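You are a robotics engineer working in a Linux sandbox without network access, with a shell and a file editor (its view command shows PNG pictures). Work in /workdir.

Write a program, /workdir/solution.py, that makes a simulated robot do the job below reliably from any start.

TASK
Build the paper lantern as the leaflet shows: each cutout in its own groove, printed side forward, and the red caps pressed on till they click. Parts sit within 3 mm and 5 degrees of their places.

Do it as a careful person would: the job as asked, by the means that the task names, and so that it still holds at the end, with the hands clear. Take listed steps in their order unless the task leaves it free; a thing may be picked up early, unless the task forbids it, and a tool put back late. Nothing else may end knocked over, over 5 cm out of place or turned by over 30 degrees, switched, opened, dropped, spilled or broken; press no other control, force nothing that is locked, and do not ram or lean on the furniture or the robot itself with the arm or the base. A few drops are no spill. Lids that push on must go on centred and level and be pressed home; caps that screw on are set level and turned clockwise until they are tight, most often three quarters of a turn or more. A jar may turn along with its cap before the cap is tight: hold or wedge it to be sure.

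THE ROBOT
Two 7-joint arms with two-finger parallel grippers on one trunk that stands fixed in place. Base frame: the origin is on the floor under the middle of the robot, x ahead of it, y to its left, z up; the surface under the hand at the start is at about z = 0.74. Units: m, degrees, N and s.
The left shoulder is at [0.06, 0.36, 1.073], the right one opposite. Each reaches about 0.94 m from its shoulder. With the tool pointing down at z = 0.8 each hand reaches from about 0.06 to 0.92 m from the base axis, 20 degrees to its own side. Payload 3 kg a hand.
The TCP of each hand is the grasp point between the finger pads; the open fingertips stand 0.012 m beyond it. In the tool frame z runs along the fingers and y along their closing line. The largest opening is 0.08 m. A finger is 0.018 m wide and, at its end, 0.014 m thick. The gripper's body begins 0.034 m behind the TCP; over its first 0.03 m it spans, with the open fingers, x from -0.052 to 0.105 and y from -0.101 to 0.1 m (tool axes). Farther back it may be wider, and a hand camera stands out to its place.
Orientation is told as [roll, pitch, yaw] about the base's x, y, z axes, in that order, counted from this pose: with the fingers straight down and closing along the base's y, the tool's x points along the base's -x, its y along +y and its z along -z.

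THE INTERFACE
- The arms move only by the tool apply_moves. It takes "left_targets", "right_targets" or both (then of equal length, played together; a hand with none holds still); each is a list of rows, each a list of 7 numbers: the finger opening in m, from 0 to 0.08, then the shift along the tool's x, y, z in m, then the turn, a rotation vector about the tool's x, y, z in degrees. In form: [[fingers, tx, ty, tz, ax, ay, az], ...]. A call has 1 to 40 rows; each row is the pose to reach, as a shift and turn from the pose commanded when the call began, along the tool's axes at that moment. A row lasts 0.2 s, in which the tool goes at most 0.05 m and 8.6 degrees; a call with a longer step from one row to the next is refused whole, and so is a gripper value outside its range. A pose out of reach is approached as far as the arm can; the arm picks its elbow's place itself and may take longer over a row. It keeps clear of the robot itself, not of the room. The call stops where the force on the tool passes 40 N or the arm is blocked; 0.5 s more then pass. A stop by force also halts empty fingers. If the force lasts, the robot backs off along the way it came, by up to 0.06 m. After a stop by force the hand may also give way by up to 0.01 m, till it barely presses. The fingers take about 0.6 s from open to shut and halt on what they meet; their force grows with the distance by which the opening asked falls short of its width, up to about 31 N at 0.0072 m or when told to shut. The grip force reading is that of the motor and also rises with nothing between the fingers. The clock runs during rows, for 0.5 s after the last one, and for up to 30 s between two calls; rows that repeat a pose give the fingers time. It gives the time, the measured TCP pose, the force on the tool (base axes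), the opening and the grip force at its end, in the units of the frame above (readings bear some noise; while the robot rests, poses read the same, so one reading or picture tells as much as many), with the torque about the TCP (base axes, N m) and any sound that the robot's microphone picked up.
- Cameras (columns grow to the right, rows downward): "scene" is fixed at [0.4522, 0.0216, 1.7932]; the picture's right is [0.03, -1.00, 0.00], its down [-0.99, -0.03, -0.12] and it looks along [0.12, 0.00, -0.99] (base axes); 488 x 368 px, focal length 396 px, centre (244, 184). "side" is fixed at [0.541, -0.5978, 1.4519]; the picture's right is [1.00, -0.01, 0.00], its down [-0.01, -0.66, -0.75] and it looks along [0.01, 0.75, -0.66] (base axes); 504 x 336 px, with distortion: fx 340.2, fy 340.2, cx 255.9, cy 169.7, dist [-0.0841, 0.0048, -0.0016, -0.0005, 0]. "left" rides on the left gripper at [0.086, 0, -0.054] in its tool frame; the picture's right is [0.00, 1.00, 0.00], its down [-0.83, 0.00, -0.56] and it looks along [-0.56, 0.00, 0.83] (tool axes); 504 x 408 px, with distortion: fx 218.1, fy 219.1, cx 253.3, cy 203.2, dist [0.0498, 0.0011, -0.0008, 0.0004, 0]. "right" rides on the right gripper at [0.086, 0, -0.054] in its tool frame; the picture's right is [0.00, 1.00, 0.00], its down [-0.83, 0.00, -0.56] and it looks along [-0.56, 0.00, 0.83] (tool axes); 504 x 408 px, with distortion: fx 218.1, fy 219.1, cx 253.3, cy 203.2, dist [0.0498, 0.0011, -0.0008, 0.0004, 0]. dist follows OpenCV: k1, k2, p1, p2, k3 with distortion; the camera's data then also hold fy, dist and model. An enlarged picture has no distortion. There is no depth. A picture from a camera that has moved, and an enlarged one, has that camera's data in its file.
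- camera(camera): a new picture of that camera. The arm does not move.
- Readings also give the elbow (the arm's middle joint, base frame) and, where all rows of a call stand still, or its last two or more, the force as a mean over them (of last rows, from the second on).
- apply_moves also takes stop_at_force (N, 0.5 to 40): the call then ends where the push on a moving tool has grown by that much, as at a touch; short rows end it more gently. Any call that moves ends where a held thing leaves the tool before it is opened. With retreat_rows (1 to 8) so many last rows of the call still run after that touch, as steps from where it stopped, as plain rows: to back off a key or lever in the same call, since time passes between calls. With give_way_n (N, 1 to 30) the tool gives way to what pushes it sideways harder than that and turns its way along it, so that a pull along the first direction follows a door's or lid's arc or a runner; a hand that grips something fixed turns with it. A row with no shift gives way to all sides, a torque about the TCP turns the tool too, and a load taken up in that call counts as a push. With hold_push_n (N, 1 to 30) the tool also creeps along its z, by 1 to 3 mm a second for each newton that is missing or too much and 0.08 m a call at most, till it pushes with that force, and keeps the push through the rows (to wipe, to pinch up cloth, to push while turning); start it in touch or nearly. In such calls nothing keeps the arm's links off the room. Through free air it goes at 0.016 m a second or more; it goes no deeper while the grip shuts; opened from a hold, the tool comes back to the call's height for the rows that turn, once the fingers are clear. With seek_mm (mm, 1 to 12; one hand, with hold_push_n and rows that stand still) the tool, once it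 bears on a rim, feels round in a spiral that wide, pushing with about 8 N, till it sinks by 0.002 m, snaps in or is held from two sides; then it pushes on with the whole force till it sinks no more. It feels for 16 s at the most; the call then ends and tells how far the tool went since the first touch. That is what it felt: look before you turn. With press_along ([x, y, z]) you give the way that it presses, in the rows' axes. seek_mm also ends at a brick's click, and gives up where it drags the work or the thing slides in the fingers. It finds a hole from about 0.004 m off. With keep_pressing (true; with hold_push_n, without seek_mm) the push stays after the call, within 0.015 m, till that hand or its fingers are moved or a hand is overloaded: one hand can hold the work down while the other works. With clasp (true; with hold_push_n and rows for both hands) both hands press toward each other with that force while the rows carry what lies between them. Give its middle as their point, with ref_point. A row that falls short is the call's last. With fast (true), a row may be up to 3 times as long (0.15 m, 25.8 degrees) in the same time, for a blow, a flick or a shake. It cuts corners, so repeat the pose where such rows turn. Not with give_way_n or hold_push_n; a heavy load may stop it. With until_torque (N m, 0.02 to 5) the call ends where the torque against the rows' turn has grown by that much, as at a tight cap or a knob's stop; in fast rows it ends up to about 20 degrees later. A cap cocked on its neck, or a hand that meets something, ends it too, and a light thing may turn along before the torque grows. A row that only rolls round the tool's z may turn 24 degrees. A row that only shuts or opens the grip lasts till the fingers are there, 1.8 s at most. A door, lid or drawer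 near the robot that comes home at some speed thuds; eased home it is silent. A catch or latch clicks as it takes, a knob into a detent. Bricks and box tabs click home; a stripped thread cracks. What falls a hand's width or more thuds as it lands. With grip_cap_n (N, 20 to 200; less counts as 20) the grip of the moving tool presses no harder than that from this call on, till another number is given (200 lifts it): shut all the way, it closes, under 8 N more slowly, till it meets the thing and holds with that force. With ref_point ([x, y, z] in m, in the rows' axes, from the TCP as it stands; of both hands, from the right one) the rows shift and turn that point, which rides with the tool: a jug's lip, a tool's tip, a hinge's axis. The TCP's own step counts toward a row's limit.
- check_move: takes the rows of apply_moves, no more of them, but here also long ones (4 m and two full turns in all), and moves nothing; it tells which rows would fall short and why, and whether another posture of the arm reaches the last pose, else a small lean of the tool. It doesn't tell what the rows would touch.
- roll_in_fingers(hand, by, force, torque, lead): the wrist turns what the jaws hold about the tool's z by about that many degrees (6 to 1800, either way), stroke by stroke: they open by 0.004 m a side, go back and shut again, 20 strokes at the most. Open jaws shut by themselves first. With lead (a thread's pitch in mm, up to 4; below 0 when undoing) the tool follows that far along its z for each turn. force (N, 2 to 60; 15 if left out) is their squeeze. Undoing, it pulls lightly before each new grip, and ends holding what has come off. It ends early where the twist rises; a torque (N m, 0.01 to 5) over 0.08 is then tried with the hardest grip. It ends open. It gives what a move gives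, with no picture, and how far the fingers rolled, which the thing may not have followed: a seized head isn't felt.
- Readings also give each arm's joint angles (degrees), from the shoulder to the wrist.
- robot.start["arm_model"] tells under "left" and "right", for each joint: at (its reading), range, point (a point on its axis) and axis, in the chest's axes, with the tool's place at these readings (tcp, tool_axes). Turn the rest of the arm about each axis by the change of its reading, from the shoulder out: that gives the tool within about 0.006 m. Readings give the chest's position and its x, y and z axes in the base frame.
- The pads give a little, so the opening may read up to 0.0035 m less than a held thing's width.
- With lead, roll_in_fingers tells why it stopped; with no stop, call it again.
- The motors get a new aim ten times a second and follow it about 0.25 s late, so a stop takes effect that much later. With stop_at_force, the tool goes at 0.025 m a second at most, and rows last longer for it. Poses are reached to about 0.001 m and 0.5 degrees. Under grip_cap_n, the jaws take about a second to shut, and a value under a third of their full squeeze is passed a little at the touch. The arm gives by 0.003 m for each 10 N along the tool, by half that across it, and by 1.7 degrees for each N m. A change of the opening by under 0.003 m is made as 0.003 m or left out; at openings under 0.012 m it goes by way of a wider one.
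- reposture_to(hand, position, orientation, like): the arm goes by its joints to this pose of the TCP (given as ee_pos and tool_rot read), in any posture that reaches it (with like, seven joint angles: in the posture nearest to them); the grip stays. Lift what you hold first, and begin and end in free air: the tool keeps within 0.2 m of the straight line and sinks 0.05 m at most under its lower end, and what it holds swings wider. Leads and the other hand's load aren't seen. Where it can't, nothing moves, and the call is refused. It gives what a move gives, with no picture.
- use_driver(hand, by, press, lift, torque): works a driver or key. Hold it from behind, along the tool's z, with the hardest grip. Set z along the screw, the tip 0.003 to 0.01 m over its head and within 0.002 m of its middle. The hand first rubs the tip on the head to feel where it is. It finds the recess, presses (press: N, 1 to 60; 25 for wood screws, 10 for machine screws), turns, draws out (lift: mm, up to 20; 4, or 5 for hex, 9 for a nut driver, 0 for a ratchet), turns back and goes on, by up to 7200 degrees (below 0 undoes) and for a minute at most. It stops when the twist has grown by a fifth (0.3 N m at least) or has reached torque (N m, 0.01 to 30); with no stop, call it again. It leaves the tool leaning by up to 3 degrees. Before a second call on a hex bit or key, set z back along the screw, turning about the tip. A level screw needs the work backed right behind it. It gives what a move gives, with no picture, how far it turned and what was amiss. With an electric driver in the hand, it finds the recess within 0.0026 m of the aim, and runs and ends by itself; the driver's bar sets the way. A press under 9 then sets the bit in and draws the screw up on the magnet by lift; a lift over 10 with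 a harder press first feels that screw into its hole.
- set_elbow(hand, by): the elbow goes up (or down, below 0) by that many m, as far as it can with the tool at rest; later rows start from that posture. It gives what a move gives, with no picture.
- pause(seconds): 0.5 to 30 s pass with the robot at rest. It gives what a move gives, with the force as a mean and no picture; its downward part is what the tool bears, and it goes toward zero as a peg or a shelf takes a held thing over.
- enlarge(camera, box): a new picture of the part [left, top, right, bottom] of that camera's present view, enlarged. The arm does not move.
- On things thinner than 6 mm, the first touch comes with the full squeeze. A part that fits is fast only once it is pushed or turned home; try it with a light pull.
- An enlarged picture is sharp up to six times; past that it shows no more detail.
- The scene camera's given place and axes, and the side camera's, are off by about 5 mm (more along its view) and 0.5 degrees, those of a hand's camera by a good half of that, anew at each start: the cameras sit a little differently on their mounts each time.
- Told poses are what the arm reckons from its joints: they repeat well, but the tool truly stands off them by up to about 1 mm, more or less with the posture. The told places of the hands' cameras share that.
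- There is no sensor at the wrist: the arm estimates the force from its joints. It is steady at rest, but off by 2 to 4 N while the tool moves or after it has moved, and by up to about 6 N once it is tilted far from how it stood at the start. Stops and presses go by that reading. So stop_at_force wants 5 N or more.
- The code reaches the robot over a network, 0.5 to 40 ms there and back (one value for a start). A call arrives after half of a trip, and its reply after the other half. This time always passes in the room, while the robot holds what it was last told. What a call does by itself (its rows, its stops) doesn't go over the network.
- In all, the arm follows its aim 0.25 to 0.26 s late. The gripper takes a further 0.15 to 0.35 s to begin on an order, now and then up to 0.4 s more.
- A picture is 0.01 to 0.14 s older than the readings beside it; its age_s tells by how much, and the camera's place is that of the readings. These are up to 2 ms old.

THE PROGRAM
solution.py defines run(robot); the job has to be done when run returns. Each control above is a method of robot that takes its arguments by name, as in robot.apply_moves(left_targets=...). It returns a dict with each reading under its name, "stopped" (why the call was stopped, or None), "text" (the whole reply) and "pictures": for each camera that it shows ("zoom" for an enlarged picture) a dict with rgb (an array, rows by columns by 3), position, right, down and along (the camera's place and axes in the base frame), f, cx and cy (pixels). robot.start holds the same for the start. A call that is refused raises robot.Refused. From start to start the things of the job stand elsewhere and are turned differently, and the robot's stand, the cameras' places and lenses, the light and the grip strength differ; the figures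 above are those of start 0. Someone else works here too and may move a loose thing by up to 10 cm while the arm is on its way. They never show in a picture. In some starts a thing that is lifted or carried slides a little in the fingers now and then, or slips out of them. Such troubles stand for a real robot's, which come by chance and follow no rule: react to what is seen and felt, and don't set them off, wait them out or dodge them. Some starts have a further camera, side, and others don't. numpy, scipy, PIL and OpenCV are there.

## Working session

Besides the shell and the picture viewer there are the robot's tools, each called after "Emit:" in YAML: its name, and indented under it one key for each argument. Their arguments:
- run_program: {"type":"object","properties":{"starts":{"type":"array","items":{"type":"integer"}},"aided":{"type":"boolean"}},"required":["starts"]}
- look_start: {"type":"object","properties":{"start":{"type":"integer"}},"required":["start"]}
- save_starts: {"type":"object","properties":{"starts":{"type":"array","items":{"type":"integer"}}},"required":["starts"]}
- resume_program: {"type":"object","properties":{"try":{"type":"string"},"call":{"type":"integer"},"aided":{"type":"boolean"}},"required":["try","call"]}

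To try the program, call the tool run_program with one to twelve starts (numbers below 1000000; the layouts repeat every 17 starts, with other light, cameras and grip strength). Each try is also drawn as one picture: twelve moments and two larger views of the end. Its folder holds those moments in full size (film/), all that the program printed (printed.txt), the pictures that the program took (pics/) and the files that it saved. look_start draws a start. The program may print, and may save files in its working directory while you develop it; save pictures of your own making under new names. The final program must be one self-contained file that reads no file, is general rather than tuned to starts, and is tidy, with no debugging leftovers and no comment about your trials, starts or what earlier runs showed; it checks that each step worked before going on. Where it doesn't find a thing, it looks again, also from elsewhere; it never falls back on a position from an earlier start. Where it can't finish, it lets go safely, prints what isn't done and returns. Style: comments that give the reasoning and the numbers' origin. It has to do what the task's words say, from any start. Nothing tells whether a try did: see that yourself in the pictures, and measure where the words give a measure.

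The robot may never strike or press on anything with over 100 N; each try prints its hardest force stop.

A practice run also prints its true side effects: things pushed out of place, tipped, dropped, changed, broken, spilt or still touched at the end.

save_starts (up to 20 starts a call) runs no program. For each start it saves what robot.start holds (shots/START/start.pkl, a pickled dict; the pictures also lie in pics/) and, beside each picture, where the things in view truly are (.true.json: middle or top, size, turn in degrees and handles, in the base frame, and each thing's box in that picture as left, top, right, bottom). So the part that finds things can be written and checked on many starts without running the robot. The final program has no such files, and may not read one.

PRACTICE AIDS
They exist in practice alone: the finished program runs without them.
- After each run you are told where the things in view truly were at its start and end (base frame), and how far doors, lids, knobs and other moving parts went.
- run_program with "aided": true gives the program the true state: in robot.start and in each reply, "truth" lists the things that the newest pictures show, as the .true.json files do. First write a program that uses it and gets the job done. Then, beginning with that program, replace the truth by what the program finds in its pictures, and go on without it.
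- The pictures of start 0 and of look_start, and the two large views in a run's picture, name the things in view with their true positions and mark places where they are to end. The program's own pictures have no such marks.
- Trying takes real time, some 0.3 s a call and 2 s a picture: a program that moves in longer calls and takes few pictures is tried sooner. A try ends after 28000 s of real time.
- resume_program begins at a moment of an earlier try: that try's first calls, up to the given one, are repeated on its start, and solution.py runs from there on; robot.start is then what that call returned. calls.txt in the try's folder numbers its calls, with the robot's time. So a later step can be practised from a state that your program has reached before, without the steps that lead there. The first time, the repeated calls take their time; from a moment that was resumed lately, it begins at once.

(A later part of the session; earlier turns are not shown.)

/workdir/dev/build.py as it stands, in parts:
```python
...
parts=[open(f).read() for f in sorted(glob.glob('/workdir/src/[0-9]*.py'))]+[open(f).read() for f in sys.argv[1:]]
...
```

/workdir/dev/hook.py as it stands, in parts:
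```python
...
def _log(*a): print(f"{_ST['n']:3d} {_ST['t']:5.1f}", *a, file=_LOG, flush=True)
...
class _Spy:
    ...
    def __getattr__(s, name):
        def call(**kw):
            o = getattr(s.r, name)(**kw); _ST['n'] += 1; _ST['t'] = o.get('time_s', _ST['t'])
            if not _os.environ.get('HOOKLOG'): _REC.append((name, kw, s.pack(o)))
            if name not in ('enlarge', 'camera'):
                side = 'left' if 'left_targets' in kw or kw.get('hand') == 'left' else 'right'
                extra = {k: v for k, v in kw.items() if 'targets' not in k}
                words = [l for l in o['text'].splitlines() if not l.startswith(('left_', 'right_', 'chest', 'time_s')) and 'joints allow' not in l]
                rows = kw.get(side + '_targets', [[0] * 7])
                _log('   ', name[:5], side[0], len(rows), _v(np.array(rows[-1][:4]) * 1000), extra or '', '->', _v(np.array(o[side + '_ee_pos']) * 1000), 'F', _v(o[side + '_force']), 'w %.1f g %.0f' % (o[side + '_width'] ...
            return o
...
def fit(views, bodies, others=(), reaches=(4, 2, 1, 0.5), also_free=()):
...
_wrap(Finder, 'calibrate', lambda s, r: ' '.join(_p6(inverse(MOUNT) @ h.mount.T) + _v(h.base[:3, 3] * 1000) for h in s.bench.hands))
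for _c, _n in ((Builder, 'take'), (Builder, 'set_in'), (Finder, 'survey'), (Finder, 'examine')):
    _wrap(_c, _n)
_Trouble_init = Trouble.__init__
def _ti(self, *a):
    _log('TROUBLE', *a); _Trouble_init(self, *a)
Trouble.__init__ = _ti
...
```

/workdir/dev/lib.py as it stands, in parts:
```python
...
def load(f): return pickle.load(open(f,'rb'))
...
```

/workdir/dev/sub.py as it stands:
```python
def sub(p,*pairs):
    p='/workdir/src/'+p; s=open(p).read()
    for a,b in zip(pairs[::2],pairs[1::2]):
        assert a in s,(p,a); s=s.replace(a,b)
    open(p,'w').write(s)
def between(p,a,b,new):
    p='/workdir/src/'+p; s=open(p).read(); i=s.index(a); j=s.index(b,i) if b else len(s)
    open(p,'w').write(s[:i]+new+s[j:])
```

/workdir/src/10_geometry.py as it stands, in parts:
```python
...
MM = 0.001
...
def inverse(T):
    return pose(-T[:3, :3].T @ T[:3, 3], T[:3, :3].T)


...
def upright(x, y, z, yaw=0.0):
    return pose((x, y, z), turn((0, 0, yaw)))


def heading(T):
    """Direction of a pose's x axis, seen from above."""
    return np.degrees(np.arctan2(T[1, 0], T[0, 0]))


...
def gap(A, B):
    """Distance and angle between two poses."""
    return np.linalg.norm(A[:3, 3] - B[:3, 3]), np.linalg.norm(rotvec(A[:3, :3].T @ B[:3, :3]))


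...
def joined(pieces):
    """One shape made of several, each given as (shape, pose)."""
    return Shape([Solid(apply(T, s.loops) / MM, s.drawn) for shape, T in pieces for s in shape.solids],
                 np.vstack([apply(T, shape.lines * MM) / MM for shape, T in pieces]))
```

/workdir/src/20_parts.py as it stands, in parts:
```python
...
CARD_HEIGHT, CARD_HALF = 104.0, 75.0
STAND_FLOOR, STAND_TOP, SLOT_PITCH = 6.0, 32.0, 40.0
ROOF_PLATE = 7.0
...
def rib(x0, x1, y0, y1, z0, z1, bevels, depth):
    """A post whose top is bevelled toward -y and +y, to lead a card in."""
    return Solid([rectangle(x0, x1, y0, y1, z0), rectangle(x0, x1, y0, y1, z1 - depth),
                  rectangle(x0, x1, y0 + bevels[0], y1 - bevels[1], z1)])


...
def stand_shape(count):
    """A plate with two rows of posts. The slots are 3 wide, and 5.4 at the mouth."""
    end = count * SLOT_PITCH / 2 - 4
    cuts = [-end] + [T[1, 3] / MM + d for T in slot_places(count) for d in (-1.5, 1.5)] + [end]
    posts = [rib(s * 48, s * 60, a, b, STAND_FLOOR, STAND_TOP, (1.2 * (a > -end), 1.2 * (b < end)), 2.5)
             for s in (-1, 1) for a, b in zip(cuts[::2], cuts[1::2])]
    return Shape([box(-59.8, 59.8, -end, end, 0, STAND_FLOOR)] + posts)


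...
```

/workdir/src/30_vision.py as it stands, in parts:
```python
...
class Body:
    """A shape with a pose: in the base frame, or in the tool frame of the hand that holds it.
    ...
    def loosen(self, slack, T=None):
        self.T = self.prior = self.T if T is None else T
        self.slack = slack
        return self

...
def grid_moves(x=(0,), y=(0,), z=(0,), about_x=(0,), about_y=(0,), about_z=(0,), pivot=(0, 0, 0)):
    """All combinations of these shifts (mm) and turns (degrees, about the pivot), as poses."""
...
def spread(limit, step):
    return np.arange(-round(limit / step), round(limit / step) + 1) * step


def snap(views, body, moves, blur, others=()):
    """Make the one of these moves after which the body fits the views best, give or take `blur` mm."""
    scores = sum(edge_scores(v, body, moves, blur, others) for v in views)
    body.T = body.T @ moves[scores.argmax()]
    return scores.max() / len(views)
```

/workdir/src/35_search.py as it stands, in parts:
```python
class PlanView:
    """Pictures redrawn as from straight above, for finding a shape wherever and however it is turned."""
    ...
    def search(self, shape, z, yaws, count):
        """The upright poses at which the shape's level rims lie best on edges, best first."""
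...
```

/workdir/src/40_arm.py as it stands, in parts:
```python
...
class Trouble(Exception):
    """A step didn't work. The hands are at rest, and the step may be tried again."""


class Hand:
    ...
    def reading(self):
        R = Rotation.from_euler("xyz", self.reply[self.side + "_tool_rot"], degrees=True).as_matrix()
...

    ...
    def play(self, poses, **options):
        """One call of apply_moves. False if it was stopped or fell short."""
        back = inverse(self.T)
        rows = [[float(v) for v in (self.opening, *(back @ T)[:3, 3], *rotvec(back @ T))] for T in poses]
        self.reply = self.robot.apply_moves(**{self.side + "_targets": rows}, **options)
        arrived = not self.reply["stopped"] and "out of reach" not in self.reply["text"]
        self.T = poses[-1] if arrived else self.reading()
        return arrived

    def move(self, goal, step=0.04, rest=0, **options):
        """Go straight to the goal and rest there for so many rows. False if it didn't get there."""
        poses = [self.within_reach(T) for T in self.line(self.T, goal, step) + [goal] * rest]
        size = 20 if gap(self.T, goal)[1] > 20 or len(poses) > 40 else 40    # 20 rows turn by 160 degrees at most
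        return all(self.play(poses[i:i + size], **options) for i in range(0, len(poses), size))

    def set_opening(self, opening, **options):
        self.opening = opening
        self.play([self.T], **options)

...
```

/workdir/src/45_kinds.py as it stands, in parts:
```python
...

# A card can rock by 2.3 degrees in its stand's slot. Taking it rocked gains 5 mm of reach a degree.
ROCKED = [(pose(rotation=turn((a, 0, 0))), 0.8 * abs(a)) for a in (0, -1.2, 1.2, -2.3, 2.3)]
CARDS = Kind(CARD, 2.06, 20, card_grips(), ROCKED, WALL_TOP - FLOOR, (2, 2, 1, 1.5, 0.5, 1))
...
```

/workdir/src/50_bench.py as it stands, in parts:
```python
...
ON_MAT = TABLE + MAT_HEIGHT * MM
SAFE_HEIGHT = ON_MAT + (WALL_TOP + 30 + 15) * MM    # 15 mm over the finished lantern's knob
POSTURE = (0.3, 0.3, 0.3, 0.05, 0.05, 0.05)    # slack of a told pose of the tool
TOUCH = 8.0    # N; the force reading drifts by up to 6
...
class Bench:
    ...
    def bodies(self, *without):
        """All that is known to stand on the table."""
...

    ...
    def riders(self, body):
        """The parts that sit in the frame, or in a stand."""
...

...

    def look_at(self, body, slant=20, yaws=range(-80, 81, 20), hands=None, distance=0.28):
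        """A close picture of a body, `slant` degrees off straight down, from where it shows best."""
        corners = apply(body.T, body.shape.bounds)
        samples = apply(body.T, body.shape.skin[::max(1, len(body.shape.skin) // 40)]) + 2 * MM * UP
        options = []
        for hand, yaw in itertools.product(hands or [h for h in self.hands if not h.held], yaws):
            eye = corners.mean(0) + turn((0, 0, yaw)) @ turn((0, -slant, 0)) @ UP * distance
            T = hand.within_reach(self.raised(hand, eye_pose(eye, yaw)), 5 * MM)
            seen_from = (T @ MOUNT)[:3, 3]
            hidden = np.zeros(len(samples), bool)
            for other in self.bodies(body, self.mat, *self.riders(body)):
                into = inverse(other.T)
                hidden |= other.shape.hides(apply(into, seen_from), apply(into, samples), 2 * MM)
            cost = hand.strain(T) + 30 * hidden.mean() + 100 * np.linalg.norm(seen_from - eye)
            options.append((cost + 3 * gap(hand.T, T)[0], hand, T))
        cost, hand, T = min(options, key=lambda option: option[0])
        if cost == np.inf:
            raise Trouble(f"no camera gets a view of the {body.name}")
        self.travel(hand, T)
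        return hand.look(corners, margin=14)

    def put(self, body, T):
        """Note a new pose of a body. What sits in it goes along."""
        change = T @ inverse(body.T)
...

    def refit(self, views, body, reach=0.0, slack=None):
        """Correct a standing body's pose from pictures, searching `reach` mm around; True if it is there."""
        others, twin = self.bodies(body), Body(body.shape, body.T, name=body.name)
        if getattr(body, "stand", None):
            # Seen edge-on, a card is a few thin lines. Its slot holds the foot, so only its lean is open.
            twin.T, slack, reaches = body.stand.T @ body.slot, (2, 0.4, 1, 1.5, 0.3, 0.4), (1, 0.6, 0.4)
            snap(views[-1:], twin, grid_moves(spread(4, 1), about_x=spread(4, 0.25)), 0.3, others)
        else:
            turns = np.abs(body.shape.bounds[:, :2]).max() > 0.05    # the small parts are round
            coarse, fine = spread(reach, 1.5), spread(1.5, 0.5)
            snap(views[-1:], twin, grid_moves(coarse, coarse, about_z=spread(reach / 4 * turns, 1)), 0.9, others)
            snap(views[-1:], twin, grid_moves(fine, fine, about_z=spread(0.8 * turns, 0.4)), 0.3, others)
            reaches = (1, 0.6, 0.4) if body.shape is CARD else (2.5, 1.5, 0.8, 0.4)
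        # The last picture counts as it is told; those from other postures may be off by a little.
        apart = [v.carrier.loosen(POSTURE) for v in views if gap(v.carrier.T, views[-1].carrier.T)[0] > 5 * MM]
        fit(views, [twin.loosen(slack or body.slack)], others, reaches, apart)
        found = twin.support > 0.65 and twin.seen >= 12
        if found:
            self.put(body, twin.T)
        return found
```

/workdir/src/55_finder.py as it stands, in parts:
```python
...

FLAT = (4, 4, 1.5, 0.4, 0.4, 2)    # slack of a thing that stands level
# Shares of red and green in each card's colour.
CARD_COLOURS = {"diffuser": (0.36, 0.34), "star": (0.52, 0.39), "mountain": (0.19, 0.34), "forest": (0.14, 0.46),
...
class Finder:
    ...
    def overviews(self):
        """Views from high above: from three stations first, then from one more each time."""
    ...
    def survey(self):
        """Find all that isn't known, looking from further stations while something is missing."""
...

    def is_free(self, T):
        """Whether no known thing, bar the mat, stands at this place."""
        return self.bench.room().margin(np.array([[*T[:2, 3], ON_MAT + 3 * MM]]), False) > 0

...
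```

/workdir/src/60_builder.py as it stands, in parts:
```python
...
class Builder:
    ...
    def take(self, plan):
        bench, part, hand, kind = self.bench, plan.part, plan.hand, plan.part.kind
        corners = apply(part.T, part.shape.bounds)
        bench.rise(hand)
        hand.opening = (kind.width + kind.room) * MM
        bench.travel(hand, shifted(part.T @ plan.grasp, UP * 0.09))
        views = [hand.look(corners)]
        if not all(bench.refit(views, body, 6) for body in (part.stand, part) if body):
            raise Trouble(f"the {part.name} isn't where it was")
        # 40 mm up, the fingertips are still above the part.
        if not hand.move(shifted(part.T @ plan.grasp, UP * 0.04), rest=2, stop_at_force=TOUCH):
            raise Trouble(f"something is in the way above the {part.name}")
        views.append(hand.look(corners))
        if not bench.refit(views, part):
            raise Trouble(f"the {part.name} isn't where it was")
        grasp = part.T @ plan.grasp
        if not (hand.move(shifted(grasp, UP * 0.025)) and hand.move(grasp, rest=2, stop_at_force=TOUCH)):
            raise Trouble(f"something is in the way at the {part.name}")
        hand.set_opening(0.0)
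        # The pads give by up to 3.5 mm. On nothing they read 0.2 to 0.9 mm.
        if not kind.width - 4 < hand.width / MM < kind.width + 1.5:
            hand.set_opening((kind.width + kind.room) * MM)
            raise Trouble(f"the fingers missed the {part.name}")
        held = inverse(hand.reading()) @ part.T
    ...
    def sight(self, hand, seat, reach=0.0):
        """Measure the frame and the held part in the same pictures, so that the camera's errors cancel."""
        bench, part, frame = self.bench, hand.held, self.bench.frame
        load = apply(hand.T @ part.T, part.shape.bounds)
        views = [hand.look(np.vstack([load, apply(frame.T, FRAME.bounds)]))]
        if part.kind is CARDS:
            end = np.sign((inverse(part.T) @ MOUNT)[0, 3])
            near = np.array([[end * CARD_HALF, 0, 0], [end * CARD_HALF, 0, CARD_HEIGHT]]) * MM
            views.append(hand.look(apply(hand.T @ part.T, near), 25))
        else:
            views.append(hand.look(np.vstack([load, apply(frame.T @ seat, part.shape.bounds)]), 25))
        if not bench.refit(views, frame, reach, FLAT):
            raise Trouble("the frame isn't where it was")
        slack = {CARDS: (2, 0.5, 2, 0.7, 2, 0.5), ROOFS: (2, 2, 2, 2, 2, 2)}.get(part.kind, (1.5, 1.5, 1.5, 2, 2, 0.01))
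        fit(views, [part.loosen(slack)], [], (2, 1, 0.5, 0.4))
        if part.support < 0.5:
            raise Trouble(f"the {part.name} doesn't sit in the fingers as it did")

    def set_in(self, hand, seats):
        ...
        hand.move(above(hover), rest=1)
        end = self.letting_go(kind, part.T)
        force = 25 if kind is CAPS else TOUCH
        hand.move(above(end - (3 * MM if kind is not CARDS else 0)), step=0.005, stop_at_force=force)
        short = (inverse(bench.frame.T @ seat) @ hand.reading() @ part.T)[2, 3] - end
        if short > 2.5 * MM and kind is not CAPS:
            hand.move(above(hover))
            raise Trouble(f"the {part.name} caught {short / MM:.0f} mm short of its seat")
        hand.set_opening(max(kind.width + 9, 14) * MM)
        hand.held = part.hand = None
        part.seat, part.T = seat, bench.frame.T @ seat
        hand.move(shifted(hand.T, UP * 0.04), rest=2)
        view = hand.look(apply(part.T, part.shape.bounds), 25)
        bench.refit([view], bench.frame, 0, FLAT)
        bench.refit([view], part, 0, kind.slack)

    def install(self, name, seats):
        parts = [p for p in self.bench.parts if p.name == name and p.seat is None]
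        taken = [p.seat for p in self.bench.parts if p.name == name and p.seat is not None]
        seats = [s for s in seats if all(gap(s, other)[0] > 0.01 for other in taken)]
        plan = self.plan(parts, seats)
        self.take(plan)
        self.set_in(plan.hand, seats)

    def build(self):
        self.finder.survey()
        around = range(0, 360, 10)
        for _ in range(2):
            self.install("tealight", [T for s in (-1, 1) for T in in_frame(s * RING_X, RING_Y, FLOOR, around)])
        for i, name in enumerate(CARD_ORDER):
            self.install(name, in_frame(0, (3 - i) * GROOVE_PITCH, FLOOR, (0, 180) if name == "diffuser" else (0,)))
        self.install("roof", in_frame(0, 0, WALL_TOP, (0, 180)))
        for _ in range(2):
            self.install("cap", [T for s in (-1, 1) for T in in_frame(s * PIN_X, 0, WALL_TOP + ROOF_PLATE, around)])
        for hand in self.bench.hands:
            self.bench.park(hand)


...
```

View /workdir/v/t.png

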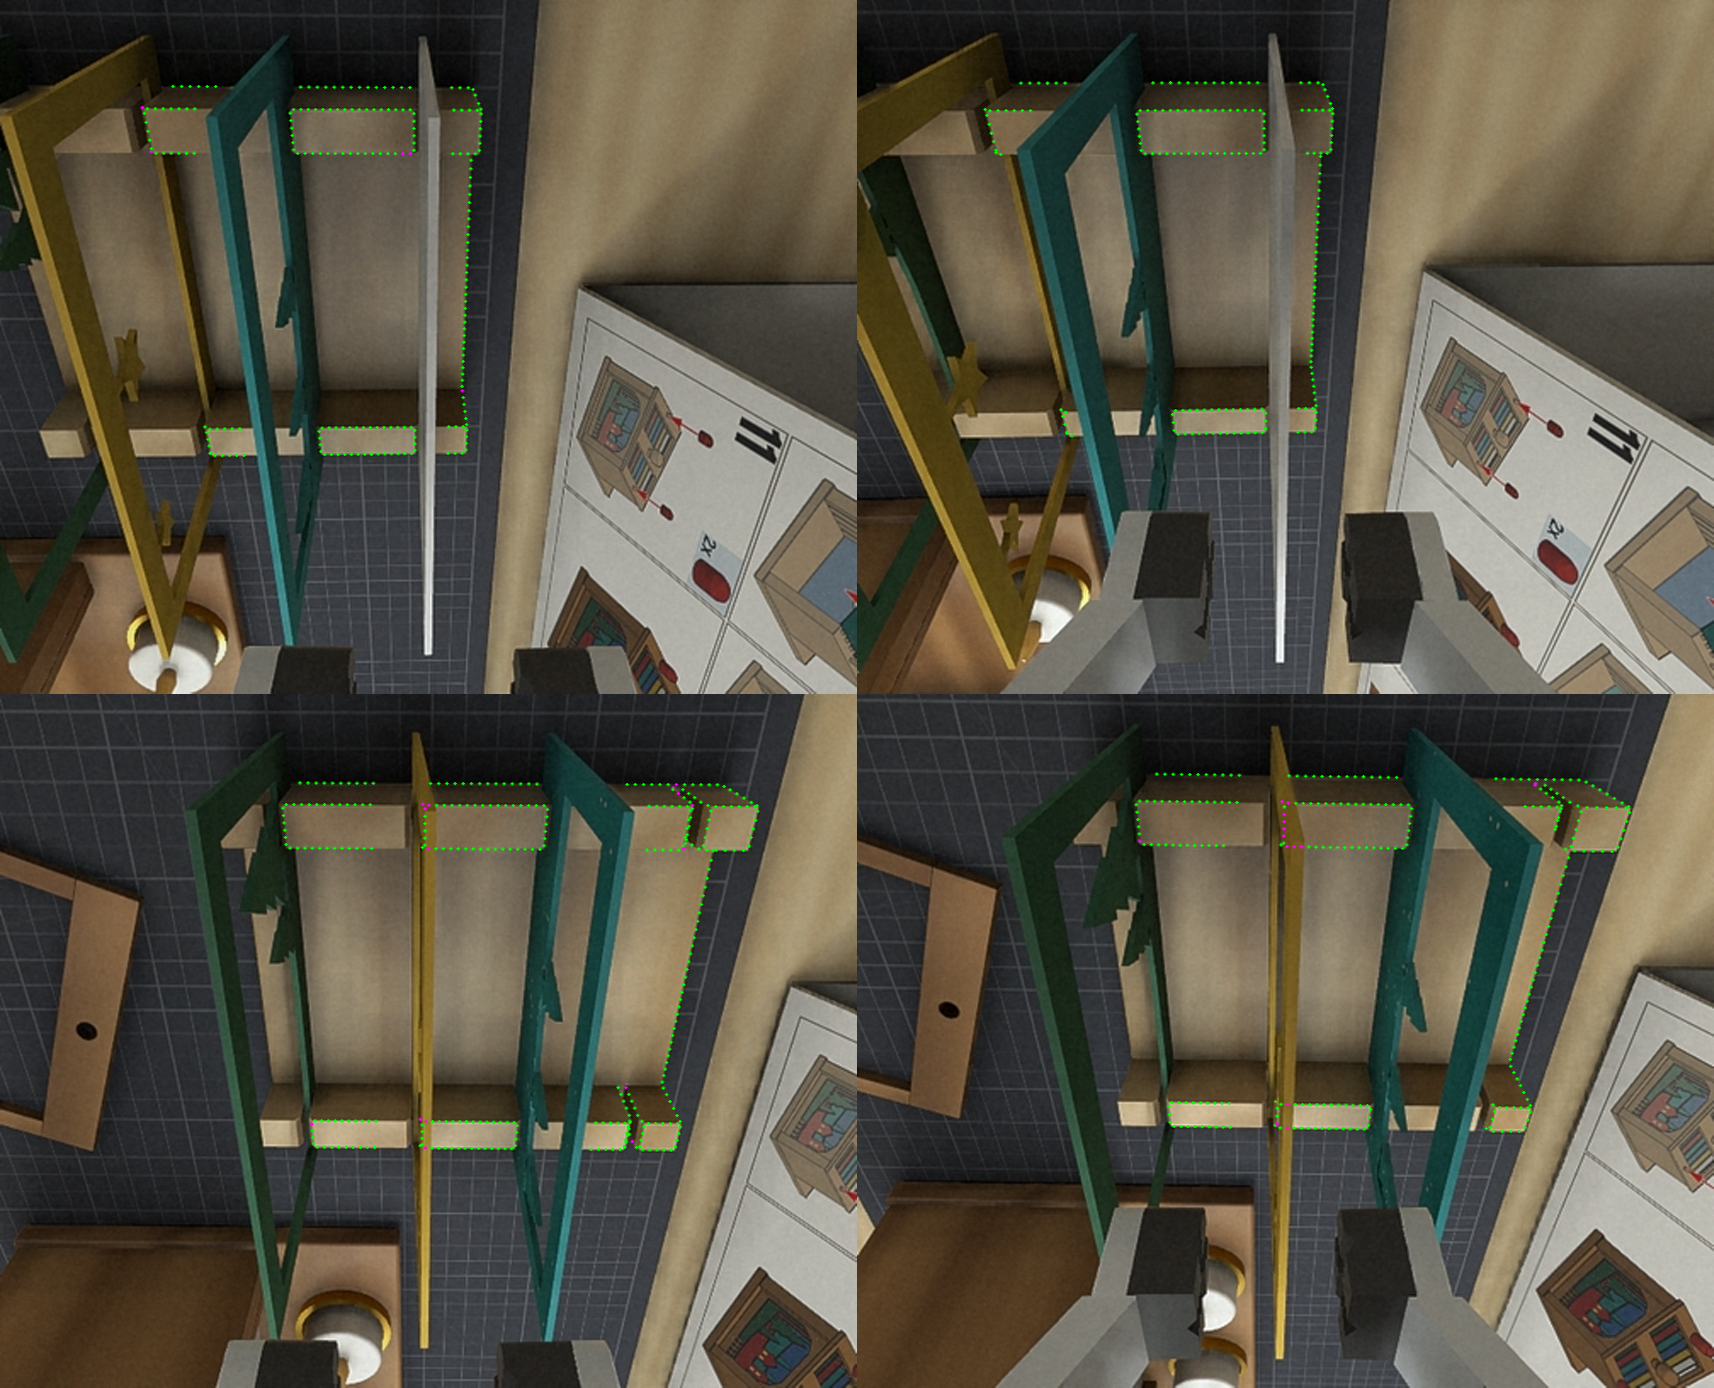

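```bash
cd /workdir; cat > /tmp/e.py <<'E'
exec(open('/workdir/dev/sub.py').read())
sub('20_parts.py','The slots are 3 wide, and 5.4 at the mouth','The slots are 3.1 wide, and 5.8 at the mouth','(-1.5, 1.5)]','(-1.55, 1.55)]',
 'rib(s * 48, s * 60, a, b, STAND_FLOOR, STAND_TOP, (1.2 * (a > -end), 1.2 * (b < end)), 2.5)','rib(s * 47.9, s * 59.8, a, b, STAND_FLOOR, STAND_TOP, (1.35 * (a > -end), 1.35 * (b < end)), 2.7)',
 '6.0, 32.0, 40.0','6.0, 31.7, 40.0')
sub('50_bench.py',"""        fit(views, [twin.loosen(slack or body.slack)], others, reaches, apart)
""","""        if twin.loosen(slack or body.slack).slack is FLAT:
            twin.prior = upright(*twin.T[:3, 3], heading(twin.T))
        fit(views, [twin], others, reaches, apart)
""","POSTURE = ","FLAT = (4, 4, 1.5, 0.3, 0.3, 2)    # slack of a thing that stands level\nPOSTURE = ")
sub('55_finder.py',"FLAT = (4, 4, 1.5, 0.4, 0.4, 2)    # slack of a thing that stands level\n","")
sub('45_kinds.py',"rock by 2.3 degrees","rock by 2.5 degrees","-2.3, 2.3)","-2.4, 2.4)")
E
python /tmp/e.py; python dev/replay.py 011_start0; grep -v "apply\|pause" v/log.txt | cut -c1-150 | awk '$1>93' | grep -v "frame 0.9\|frame 1.0" | head -50; python dev/build.py dev/hook.py
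```

```text
replay ends at 181 apply_moves
 94 154.6   fit [94] tealight 0.99/71 moved [0.1 -0.1 0.2][-0.2 -0.6 0.0] at [702.5 160.4 761.9] -40.0 tilt 0.6
 94 154.6 plan diffuser left cost 5.7 grasp [15.0 2.1 101.0] lean 1 seat [0.0 45.0 14.0] 180 cpu 0.3
 94 154.6 take 
 97 158.8   fit [97] stand 0.98/149 moved [0.3 -0.2 -1.3][-0.1 -0.1 -0.1] at [755.9 340.0 747.6] -90.0 tilt 0.1
 97 158.8   fit [97] diffuser 0.96/114 moved [-0.2 -0.0 -0.4][-0.0 -0.0 0.0] at [815.9 339.9 753.3] 90.0 tilt 0.1
 99 161.8   fit [97, 99] diffuser 0.95/226 moved [-0.2 0.1 0.1][0.0 -0.0 0.0] at [815.7 339.9 753.8] 90.0 tilt 0.1
103 167.7 set_in left 
106 170.1   fit [105, 106] diffuser 1.00/142 moved [0.1 -0.0 0.5][-0.1 0.1 0.0] at [-15.3 0.0 100.0] -0.0 tilt 0.2
109 172.8   fit [108, 109] diffuser 0.99/142 moved [0.0 -0.1 -0.0][-0.0 -0.0 0.0] at [-15.2 0.1 100.0] -0.1 tilt 0.1
114 180.6   fit [114] diffuser 1.00/109 moved [-0.4 -0.1 0.4][-0.1 0.0 0.1] at [659.5 119.8 761.8] 90.1 tilt 0.3
114 180.6 plan star left cost 3.7 grasp [-15.0 -4.2 100.9] lean 2 seat [0.0 30.0 14.0] 0 cpu 0.1
114 180.6 take 
117 183.7   fit [117] stand 0.94/221 moved [-0.2 -0.3 0.2][-0.1 -0.1 -0.0] at [755.6 339.8 747.9] -90.0 tilt 0.1
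117 183.7   fit [117] star 0.92/118 moved [0.1 0.1 -0.2][-0.1 0.1 0.1] at [735.6 339.6 753.6] -89.9 tilt 2.0
119 186.8   fit [117, 119] star 0.92/237 moved [0.0 0.1 -0.2][-0.1 0.1 0.1] at [735.6 339.7 753.7] -89.9 tilt 2.1
123 192.6 set_in left 
126 194.7   fit [125, 126] star 0.98/140 moved [-0.1 0.1 0.1][0.1 -0.0 0.0] at [-15.5 0.1 101.2] 180.0 tilt 0.1
129 197.5   fit [128, 129] star 1.00/140 moved [0.1 0.0 -0.0][-0.0 -0.0 0.0] at [-15.6 0.1 101.2] 180.0 tilt 0.1
134 205.5   fit [134] star 1.00/110 moved [0.4 -0.0 0.2][-0.1 0.0 -0.1] at [644.1 119.7 761.8] -90.0 tilt 0.1
134 205.5 plan mountain left cost 1.6 grasp [-15.0 0.0 101.0] lean 0 seat [0.0 15.0 14.0] 0 cpu 0.0
134 205.5 take 
137 208.6   fit [137] stand 0.96/158 moved [0.2 0.1 -0.6][0.1 -0.2 0.1] at [736.4 -100.1 747.9] -89.9 tilt 0.3
137 208.6   fit [137] mountain 1.00/116 moved [0.1 0.0 -0.4][-0.0 0.1 0.0] at [696.4 -100.3 753.4] -89.9 tilt 0.2
139 211.5   fit [137, 139] mountain 1.00/209 moved [-0.7 -0.1 -0.2][-0.0 0.1 -0.0] at [696.3 -100.5 753.6] -90.0 tilt 0.2
143 217.2 set_in left 
146 219.3   fit [145, 146] mountain 1.00/140 moved [-0.0 0.0 0.3][0.0 -0.0 0.0] at [-14.8 0.0 101.6] 180.0 tilt 0.2
149 222.1   fit [148, 149] mountain 0.99/142 moved [-0.0 0.1 -0.0][0.0 0.0 0.0] at [-14.8 0.1 101.6] 180.0 tilt 0.2
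154 229.9   fit [154] mountain 1.00/105 moved [0.2 0.3 0.2][0.1 -0.0 0.2] at [629.5 120.3 761.6] -90.2 tilt 0.2
154 229.9 plan forest left cost 0.8 grasp [-15.0 0.0 101.0] lean 0 seat [0.0 0.0 14.0] 0 cpu 0.0
154 229.9 take 
157 233.2   fit [157] stand 0.94/274 moved [-0.1 -0.0 -0.0][-0.0 0.0 -0.1] at [755.5 339.8 747.9] -90.1 tilt 0.1
157 233.2   fit [157] forest 1.00/117 moved [0.1 0.2 -0.2][0.0 0.1 0.0] at [775.8 339.7 753.7] -90.0 tilt 0.2
159 236.2   fit [157, 159] forest 0.99/209 moved [0.1 0.4 -0.2][0.2 0.1 0.0] at [775.9 339.7 753.7] -90.1 tilt 0.2
163 242.0 set_in left 
166 244.3   fit [165, 166] forest 1.00/140 moved [0.0 0.1 -0.0][0.1 0.0 0.0] at [-14.7 0.1 100.2] 180.0 tilt 0.1
169 247.1   fit [168, 169] forest 0.99/140 moved [-0.1 -0.0 0.2][0.0 -0.0 -0.0] at [-14.6 0.1 100.1] 180.0 tilt 0.1
174 255.1   fit [174] forest 1.00/71 moved [0.6 0.1 0.3][-0.1 -0.0 0.1] at [613.7 120.5 761.8] -89.9 tilt 0.1
174 255.1 plan village right cost 1.8 grasp [15.0 -0.0 101.0] lean 0 seat [0.0 -15.0 14.0] 0 cpu 0.0
174 255.1 take 
178 263.1   fit [178] stand 0.96/202 moved [-0.3 -0.1 0.1][-0.0 0.3 0.0] at [736.3 -99.9 748.0] -89.9 tilt 0.2
178 263.1   fit [178] village 0.89/116 moved [-0.2 -0.3 -0.6][-0.1 -0.0 0.1] at [775.9 -99.6 753.6] -89.8 tilt 0.2
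180 266.1   fit [178, 180] village 0.92/223 moved [0.1 0.1 -0.5][0.1 -0.1 0.1] at [776.4 -99.9 753.7] -89.8 tilt 0.2
180 266.1 Traceback (most recent call last):
  File "/workdir/dev/hook.py", line 65, in run
    _run(_Spy(robot))
    ~~~~^^^^^^^^^^^^^
  File "/workdir/src/60_builder.py", line 178, in run
    Builder(robot).build()
    ~~~~~~~~~~~~~~~~~~~~^^
  File "/workdir/src/60_builder.py", line 168, in build
1432 lines
```

Emit:
run_program:
  starts: [0]

```text
start 0: the program ran to its end; ended at 141 s after 80 calls; force stops 0; side effects: none; picture: runs/012_start0/film.png
truly, at the start (base frame, m): lantern frame middle [0.642, 0.12, 0.815], turned -90.0 degrees; gate cutout middle [0.735, -0.1, 0.806], turned -90.0 degrees; fir cutout middle [0.695, 0.34, 0.806], turned -90.0 degrees; village cutout middle [0.775, -0.1, 0.806], turned -90.0 degrees; forest cutout middle [0.775, 0.34, 0.806], turned -90.0 degrees; mountain cutout middle [0.695, -0.1, 0.806], turned -90.0 degrees; star cutout middle [0.737, 0.34, 0.806], turned -90.0 degrees; diffuser sheet middle [0.815, 0.34, 0.806], turned -90.0 degrees; roof frame middle [0.534, 0.344, 0.763], turned 159.0 degrees; battery tealight middle [0.537, -0.193, 0.767], turned -117.0 degrees; battery tealight middle [0.6, -0.16, 0.767], turned 60.0 degrees; pin cap middle [0.549, -0.063, 0.758], turned -24.0 degrees; pin cap middle [0.699, -0.225, 0.758], turned 92.0 degrees; card stand middle [0.735, -0.1, 0.764], turned -90.0 degrees; project board middle [0.69, 0.12, 0.744], turned -90.0 degrees; card stand middle [0.755, 0.34, 0.764], turned -90.0 degrees
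truly, at the end (base frame, m): lantern frame middle [0.642, 0.12, 0.815], turned -90.0 degrees; gate cutout middle [0.735, -0.1, 0.806], turned -90.0 degrees; fir cutout middle [0.695, 0.34, 0.806], turned -90.0 degrees; village cutout middle [0.775, -0.1, 0.806], turned -90.0 degrees; forest cutout middle [0.775, 0.34, 0.806], turned -90.0 degrees; mountain cutout middle [0.695, -0.1, 0.806], turned -90.0 degrees; star cutout middle [0.737, 0.34, 0.806], turned -90.0 degrees; diffuser sheet middle [0.815, 0.34, 0.806], turned -90.0 degrees; roof frame middle [0.534, 0.344, 0.763], turned 159.0 degrees; battery tealight middle [0.702, 0.077, 0.781], turned -97.0 degrees; battery tealight middle [0.599, -0.16, 0.767], turned 22.0 degrees; pin cap middle [0.549, -0.063, 0.758], turned -24.0 degrees; pin cap middle [0.699, -0.225, 0.758], turned 92.0 degrees; card stand middle [0.735, -0.1, 0.764], turned -90.0 degrees; project board middle [0.69, 0.12, 0.744], turned -90.0 degrees; napkin middle [0.393, -0.619, 0.761], its own corners [[0.403, -0.575, 0.74], [0.446, -0.665, 0.747], [0.327, -0.732, 0.74], [0.28, -0.566, 0.74]], 35% lying open
Not done: the left hand was stopped on its way up
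```

```bash
cd /workdir; tail -22 runs/012_start0/log.txt | cut -c1-330; ls runs/012_start0 runs/012_start0/film
```

```text
 64 117.5     apply l 6 [0.0 17.9 -0.8 138.1] {'stop_at_force': 8.0} -> [702.3 78.1 795.3] F [-0.8 0.8 -0.1] w 35.4 g 31 
 66 117.5   fit [65, 66] frame 0.99/412 moved [-0.2 0.1 -0.0][-0.1 -0.0 -0.0] at [613.8 119.4 747.1] -89.9 tilt 0.2
 66 117.5   fit [65, 66] tealight 0.95/129 moved [0.0 -0.4 -0.0][-0.7 -0.0 0.0] at [1.8 0.6 21.5] 70.5 tilt 7.1
 67 118.8     apply l 2 [0.0 0.2 -0.6 -0.2]  -> [701.7 78.3 796.3] F [-0.5 -0.1 -0.7] w 35.4 g 30 
 68 120.2     apply l 3 [0.0 1.7 0.7 14.9] {'stop_at_force': 8.0} -> [702.4 77.6 783.7] F [-1.3 0.7 1.6] w 35.4 g 31 stopped in row 3 (left hand): the force on the tool changed by as much as was asked; the commanded pose now lies on the row's line, as far along as the tool got
 69 121.3     apply l 1 [45.9 0.0 0.0 0.0]  -> [702.4 77.6 783.7] F [-1.3 0.6 1.5] w 46.4 g 0 
 70 122.6     apply l 4 [45.9 -4.4 -1.4 -39.7]  -> [702.1 78.1 823.3] F [-0.6 0.0 -0.5] w 46.4 g 0 
 71 122.6   fit [71] frame 1.00/235 moved [-0.3 -0.0 0.5][-0.0 0.2 0.1] at [613.7 119.7 747.6] -89.8 tilt 0.4
 71 122.6   fit [71] tealight 0.99/76 moved [0.0 -0.3 -0.2][-0.9 0.3 -0.0] at [702.5 76.3 761.4] 20.2 tilt 0.6
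 71 122.6 plan tealight left cost 4.6 grasp [0.0 0.0 20.5] lean 0 seat [-42.0 88.0 14.0] 20 cpu 0.7
 71 122.6 take 
 72 125.4     apply l 5 [45.9 -11.5 -3.8 -103.0]  -> [701.6 78.4 927.1] F [0.2 1.2 -0.5] w 46.4 g 0 
 73 128.1     apply l 11 [50.9 -236.2 -100.9 33.0]  -> [601.5 -160.5 925.2] F [-0.1 1.5 0.8] w 50.5 g 0 
 74 128.1   fit [74] tealight 1.00/92 moved [0.1 -0.4 -0.7][-0.2 -0.2 0.0] at [601.4 -160.2 747.8] 0.0 tilt 0.1
 75 133.8     apply l 5 [50.9 -0.4 0.4 116.4] {'stop_at_force': 8.0} -> [601.4 -159.7 808.7] F [1.3 0.9 0.7] w 50.5 g 0 
 76 133.8   fit [74, 76] tealight 1.00/206 moved [-0.0 -0.0 0.3][-0.1 -0.2 0.0] at [600.9 -160.2 748.1] 0.0 tilt 0.4
 77 134.8     apply l 1 [50.9 0.6 -0.6 14.9]  -> [600.6 -159.9 793.6] F [1.8 0.6 0.0] w 50.5 g 0 
 78 136.8     apply l 3 [50.9 0.2 -0.0 25.0] {'stop_at_force': 8.0} -> [601.0 -160.3 769.3] F [2.0 -0.3 1.7] w 50.5 g 0 
 79 138.4     apply l 1 [0.0 0.0 0.0 0.0]  -> [601.1 -160.3 769.4] F [2.0 -0.3 1.7] w 35.4 g 31 
 80 140.5     apply l 7 [0.0 -1.0 0.1 -164.5]  -> [601.2 -159.8 933.6] F [1.1 1.5 -0.7] w 0.0 g 25 heard: thud | stopped in row 7 (left hand): the held thing left the tool; the commanded pose is now the measured one
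 80 140.5 TROUBLE the left hand was stopped on its way up
 80 140.5 end cpu 15
runs/012_start0:
calls.txt
film
film.png
log.txt
pics
printed.txt
rec.pkl
solution.py

runs/012_start0/film:
00_0s.png
01_12s.png
02_27s.png
03_36s.png
04_51s.png
05_65s.png
06_76s.png
07_87s.png
08_102s.png
09_108s.png
10_125s.png
11_141s.png
```

```bash
cd /workdir; python - <<'E'
import pickle
rec=pickle.load(open('runs/012_start0/rec.pkl','rb'))
o=rec[80][2]
for k,v in o.items(): print(k,':',str(v)[:700])
print([round(r[3]*1000) for r in rec[80][1]['left_targets']])
E
cat runs/012_start0/calls.txt | tail -3; cat runs/012_start0/printed.txt
```

```text
stopped : stopped in row 7 (left hand): the held thing left the tool; the commanded pose is now the measured one
text : time_s: 140.5
left_ee_pos: [0.6012, -0.1598, 0.9336]
left_tool_rot: [-0.3, -0.4, -29.8]
left_force: [1.1, 1.5, -0.7]
left_moment: [-0.08, 0.01, -0.28]
left_width: 0.0
left_grasp_force: 24.8
left_joint angles: [34.7, 45.5, 13.3, 72.0, -10.4, 63.3, 18.9]
left_elbow: [0.2809, 0.1841, 1.237]
right_ee_pos: [0.3288, -0.3908, 1.1018]
right_tool_rot: [0.0, 0.0, 0.3]
right_force: [0.0, -1.4, -1.0]
right_moment: [0.09, 0.01, 0.11]
right_width: 0.08
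right_grasp_force: 0.0
right_joint angles: [-9.8, -54.6, 2.7, 158.8, 2.2, 75.8, -9.1]
right_elbow: [-0.146, -0.321, 1.3232]
left joints allow a turn about the tool's z of: [240.0, -110.0]
chest position: [-0.0, 0.0001, 1.0728]
chest axes: [[1.0, 0.0, 0.0], 
time_s : 140.5
left_ee_pos : [0.6012, -0.1598, 0.9336]
left_tool_rot : [-0.3, -0.4, -29.8]
left_force : [1.1, 1.5, -0.7]
left_moment : [-0.08, 0.01, -0.28]
left_width : 0.0
left_grasp_force : 24.8
left_joint angles : [34.7, 45.5, 13.3, 72.0, -10.4, 63.3, 18.9]
left_elbow : [0.2809, 0.1841, 1.237]
right_ee_pos : [0.3288, -0.3908, 1.1018]
right_tool_rot : [0.0, 0.0, 0.3]
right_force : [0.0, -1.4, -1.0]
right_moment : [0.09, 0.01, 0.11]
right_width : 0.08
right_grasp_force : 0.0
right_joint angles : [-9.8, -54.6, 2.7, 158.8, 2.2, 75.8, -9.1]
right_elbow : [-0.146, -0.321, 1.3232]
left joints allow a turn about the tool's z of : [240.0, -110.0]
chest position : [-0.0, 0.0001, 1.0728]
chest axes : [[1.0, 0.0, 0.0], [0.0, 1.0, 0.0], [0.0, 0.0, 1.0]]
heard : thud
stopped in row 7 (left hand) : the held thing left the tool; the commanded pose is now the measured one
pictures : {}
[-23, -47, -70, -94, -117, -141, -164]
78 136.8 s apply_moves
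79 138.4 s apply_moves
80 140.5 s apply_moves
Not done: the left hand was stopped on its way up
```

```bash
cd /workdir; cat > /tmp/e.py <<'E'
exec(open('/workdir/dev/sub.py').read())
sub('40_arm.py','''    """A step didn't work. The hands are at rest, and the step may be tried again."""
''','''    """A step didn't work and may be tried again. `lost` is the body that has to be found anew, if any."""

    def __init__(self, message, lost=None):
        super().__init__(message)
        self.lost = lost
''','''        self.T = poses[-1] if arrived else self.reading()
        return arrived
''','''        self.T = poses[-1] if arrived else self.reading()
        if self.held and (self.width < self.held.kind.width * MM / 2 - 1 * MM or "left the tool" in self.reply["text"]):
            part = self.forget_load()
            raise Trouble(f"the {part.name} slipped out of the fingers", part)
        return arrived

    def forget_load(self):
        part, self.held = self.held, None
        part.T, part.hand = self.T @ part.T, None
        return part
''')
sub('55_finder.py','''    def is_free(self, T):''','''    def find_again(self, body):
        """Look for a thing that has been moved or dropped."""
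        bench = self.bench
        if body is bench.frame or body in bench.stands:
            self.follow(body)
        elif body.kind is CARDS:
            for views in self.overviews():
                break
            bench.look_at(body)
            raise Trouble(f"the {body.name} is lost")
        else:
            bench.parts.remove(body)
            self.survey()

    def follow(self, body):
        """Find the frame or a stand, with what sits in it, near where it was."""
        bench, was = self.bench, body.T
        whole = joined([(b.shape, inverse(was) @ b.T) for b in [body, *bench.riders(body)]])
        for views in self.overviews():
            places = PlanView(views).search(whole, ON_MAT, heading(was) + spread(60, 3), 30)
            for T in [T for T in places if gap(T, was)[0] < 0.16][:3]:
                bench.put(body, T)
                view = bench.look_at(Body(whole, T, name=body.name), 30, distance=0.32, through=body)
                twin = Body(whole, T)
                snap([view], twin, grid_moves(spread(14, 2), spread(14, 2), about_z=spread(3, 1.5)), 1.2, bench.bodies(body, *bench.riders(body)))
                bench.put(body, twin.T)
                if bench.refit([view], body, 3, FLAT):
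                    return
            bench.put(body, was)
        raise Trouble(f"the {body.name} can't be found")

    def is_free(self, T):''')
sub('50_bench.py',"hands=None, distance=0.28):","hands=None, distance=0.28, through=None):",
"self.bodies(body, self.mat, *self.riders(body))","self.bodies(through or body, self.mat, *self.riders(through or body))")
sub('60_builder.py',"""        if not all(bench.refit(views, body, 6) for body in (part.stand, part) if body):
            raise Trouble(f"the {part.name} isn't where it was")
""","""        for body in filter(None, (part.stand, part)):
            if not bench.refit(views, body, 6):
                raise Trouble(f"the {body.name} isn't where it was", body)
""","""        if not bench.refit(views, part):
            raise Trouble(f"the {part.name} isn't where it was")
""","""        if not bench.refit(views, part):
            raise Trouble(f"the {part.name} isn't where it was", part.stand or part)
""","""            raise Trouble("the frame isn't where it was")""","""            raise Trouble("the frame isn't where it was", frame)""",
"""        hand.set_opening(max(kind.width + 9, 14) * MM)
        hand.held = part.hand = None
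""","""        hand.forget_load()
        hand.set_opening(max(kind.width + 9, 14) * MM)
""")
between('60_builder.py','    def install(self','    def build(self','''    def install(self, name, seats):
        bench = self.bench
        taken = [p.seat for p in bench.parts if p.name == name and p.seat is not None]
        seats = [s for s in seats if all(gap(s, other)[0] > 0.01 for other in taken)]
        for _ in range(4):
            try:
                hand = next((h for h in bench.hands if h.held), None)
                if not hand:
                    plan = self.plan([p for p in bench.parts if p.name == name and p.seat is None], seats)
                    hand = plan.hand
                    self.take(plan)
                return self.set_in(hand, seats)
            except Trouble as trouble:
                print(f"Trying again, since {trouble}.")
                if trouble.lost:
                    self.finder.find_again(trouble.lost)
        raise Trouble(f"the {name} isn't in its place")

''')
E
python /tmp/e.py
python - <<'E'
s=open('/workdir/dev/hook.py').read()
s=s.replace("_log('TROUBLE', *a); _Trouble_init(self, *a)","_log('TROUBLE', a[0]); _Trouble_init(self, *a)")
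s=s.replace("' | '.join(words)[:300]","' | '.join(words).split(';')[0].replace('the force on the tool changed by as much as was asked', 'touch')[:200]")
s=s.replace("(Finder, 'examine'))","(Finder, 'examine'), (Finder, 'find_again'))")
open('/workdir/dev/hook.py','w').write(s)
E
python dev/build.py dev/hook.py
```

```text
1486 lines
```

Emit:
run_program:
  starts: [0,1]

```text
start 0: the program ran to its end; ended at 160 s after 98 calls; force stops 0; side effects: lantern light1 is still touched; picture: runs/013_start0/film.png
truly, at the start (base frame, m): lantern frame middle [0.642, 0.12, 0.815], turned -90.0 degrees; gate cutout middle [0.735, -0.1, 0.806], turned -90.0 degrees; fir cutout middle [0.695, 0.34, 0.806], turned -90.0 degrees; village cutout middle [0.775, -0.1, 0.806], turned -90.0 degrees; forest cutout middle [0.775, 0.34, 0.806], turned -90.0 degrees; mountain cutout middle [0.695, -0.1, 0.806], turned -90.0 degrees; star cutout middle [0.737, 0.34, 0.806], turned -90.0 degrees; diffuser sheet middle [0.815, 0.34, 0.806], turned -90.0 degrees; roof frame middle [0.534, 0.344, 0.763], turned 159.0 degrees; battery tealight middle [0.537, -0.193, 0.767], turned -117.0 degrees; battery tealight middle [0.6, -0.16, 0.767], turned 60.0 degrees; pin cap middle [0.549, -0.063, 0.758], turned -24.0 degrees; pin cap middle [0.699, -0.225, 0.758], turned 92.0 degrees; card stand middle [0.735, -0.1, 0.764], turned -90.0 degrees; project board middle [0.69, 0.12, 0.744], turned -90.0 degrees; card stand middle [0.755, 0.34, 0.764], turned -90.0 degrees
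truly, at the end (base frame, m): lantern frame middle [0.642, 0.12, 0.815], turned -90.0 degrees; gate cutout middle [0.735, -0.1, 0.806], turned -90.0 degrees; fir cutout middle [0.695, 0.34, 0.806], turned -90.0 degrees; village cutout middle [0.775, -0.1, 0.806], turned -90.0 degrees; forest cutout middle [0.775, 0.34, 0.806], turned -90.0 degrees; mountain cutout middle [0.695, -0.1, 0.806], turned -90.0 degrees; star cutout middle [0.737, 0.34, 0.806], turned -90.0 degrees; diffuser sheet middle [0.815, 0.34, 0.806], turned -90.0 degrees; roof frame middle [0.534, 0.344, 0.763], turned 159.0 degrees; battery tealight middle [0.701, 0.077, 0.781], turned -97.0 degrees; battery tealight middle [0.702, 0.163, 0.927], turned 11.0 degrees; pin cap middle [0.549, -0.063, 0.758], turned -24.0 degrees; pin cap middle [0.699, -0.225, 0.758], turned 92.0 degrees; project board middle [0.69, 0.12, 0.744], turned -90.0 degrees; card stand middle [0.755, 0.34, 0.764], turned -90.0 degrees; leaflet middle [0.97, 0.12, 0.873], turned -90.0 degrees
Trying again, since the tealight doesn't sit in the fingers as it did.
Trying again, since the tealight doesn't sit in the fingers as it did.
Trying again, since the tealight doesn't sit in the fingers as it did.
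Trying again, since the tealight doesn't sit in the fingers as it did.
Not done: the tealight isn't in its place

start 1: the program crashed; ended at 350 s after 243 calls; force stops 0; side effects: lantern blue is still touched; picture: runs/013_start1/film.png
truly, at the start (base frame, m): lantern frame middle [0.595, 0.012, 0.815], turned -17.0 degrees; gate cutout middle [0.73, -0.2, 0.806], turned -90.0 degrees; fir cutout middle [0.691, 0.24, 0.806], turned -90.0 degrees; village cutout middle [0.77, -0.2, 0.806], turned -90.0 degrees; forest cutout middle [0.771, 0.24, 0.806], turned -90.0 degrees; mountain cutout middle [0.69, -0.2, 0.806], turned -90.0 degrees; star cutout middle [0.733, 0.24, 0.806], turned -90.0 degrees; diffuser sheet middle [0.811, 0.239, 0.806], turned -90.0 degrees; roof frame middle [0.543, 0.32, 0.763], turned -88.0 degrees; battery tealight middle [0.532, -0.236, 0.767], turned -143.0 degrees; battery tealight middle [0.527, -0.322, 0.767], turned 3.0 degrees; pin cap middle [0.6, -0.265, 0.758], turned -164.0 degrees; pin cap middle [0.648, -0.261, 0.758], turned -103.0 degrees; card stand middle [0.751, 0.24, 0.764], turned -90.0 degrees; card stand middle [0.73, -0.2, 0.764], turned -90.0 degrees; project board middle [0.685, 0.02, 0.744], turned -90.0 degrees
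truly, at the end (base frame, m): lantern frame middle [0.595, 0.012, 0.815], turned -17.0 degrees; gate cutout middle [0.73, -0.201, 0.806], turned -90.0 degrees; fir cutout middle [0.691, 0.239, 0.806], turned -90.0 degrees; village cutout middle [0.77, -0.201, 0.806], turned -90.0 degrees; forest cutout middle [0.771, 0.24, 0.806], turned -90.0 degrees; mountain cutout middle [0.341, -0.391, 1.051], turned -180.0 degrees; star cutout middle [0.596, 0.013, 0.814], turned -17.0 degrees; diffuser sheet middle [0.599, 0.028, 0.814], turned -17.0 degrees; roof frame middle [0.543, 0.32, 0.763], turned -88.0 degrees; battery tealight middle [0.653, 0.058, 0.781], turned -99.0 degrees; battery tealight middle [0.573, 0.082, 0.781], turned 57.0 degrees; pin cap middle [0.6, -0.265, 0.758], turned -164.0 degrees; pin cap middle [0.648, -0.261, 0.758], turned -103.0 degrees; project board middle [0.685, 0.02, 0.744], turned -90.0 degrees; leaflet middle [0.969, 0.014, 0.873], turned -91.0 degrees; card stand middle [0.73, -0.201, 0.764], turned -90.0 degrees
 1360, in set_in
    self.sight(hand, seat)
    ~~~~~~~~~~^^^^^^^^^^^^
  File "solution.py", line 1339, in sight
    raise Trouble("the frame isn't where it was", frame)
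<run_path>.Trouble: the frame isn't where it was

During handling of the above exception, another exception occurred:

Traceback (most recent call last):
  File "solution.py", line 1481, in run
    _run(_Spy(robot))
    ~~~~^^^^^^^^^^^^^
  File "solution.py", line 1413, in run
    Builder(robot).build()
    ~~~~~~~~~~~~~~~~~~~~^^
  File "solution.py", line 1403, in build
    self.install(name, in_frame(0, (3 - i) * GROOVE_PITCH, FLOOR, (0, 180) if name == "diffuser" else (0,)))
    ~~~~~~~~~~~~^^^^^^^^^^^^^^^^^^^^^^^^^^^^^^^^^^^^^^^^^^^^^^^^^^^^^^^^^^^^^^^^^^^^^^^^^^^^^^^^^^^^^^^^^^^^
  File "solution.py", line 1394, in install
    self.finder.find_again(trouble.lost)
    ~~~~~~~~~~~~~~~~~~~~~~^^^^^^^^^^^^^^
  File "solution.py", line 1466, in g
    t = _tm.process_time(); r = f(self, *a, **k)
                                ~^^^^^^^^^^^^^^^
  File "solution.py", line 1136, in find_again
    self.follow(body)
    ~~~~~~~~~~~^^^^^^
  File "solution.py", line 1158, in follow
    if bench.refit([view], body, 3, FLAT):
       ~~~~~~~~~~~^^^^^^^^^^^^^^^^^^^^^^^
  File "solution.py", line 981, in refit
    fit(views, [twin], others, reaches, apart)
    ~~~^^^^^^^^^^^^^^^^^^^^^^^^^^^^^^^^^^^^^^^
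  File "solution.py", line 1449, in fit
    O = _fit(views, bodies, others, reaches, also_free)
  File "solution.py", line 500, in fit
    solve(outlines, free, reach)
    ~~~~~^^^^^^^^^^^^^^^^^^^^^^^
  File "solution.py", line 469, in solve
    g[column[id(body)]] += np.r_[off[:3, 3], np.radians(rotvec(off))] / slack ** 2
                                                        ~~~~~~^^^^^
  File "solution.py", line 37, in rotvec
    return Rotation.from_matrix(R[:3, :3]).as_rotvec(degrees=True)
           ~~~~~~~~~~~~~~~~~~~~^^^^^^^^^^^
  File "scipy/spatial/transform/_rotation.pyx", line 1143, in scipy.spatial.transform._rotation.Rotation.from_matrix
ValueError: Non-positive determinant (left-handed or null coordinate frame) in rotation matrix 0: [[2.22378301e+17 3.90473862e+18 4.89217297e+19]
 [3.93917057e+00 9.59908235e+01 2.12015482e+02]
 [2.78162824e+18 4.88425857e+19 6.11939494e+20]].
```

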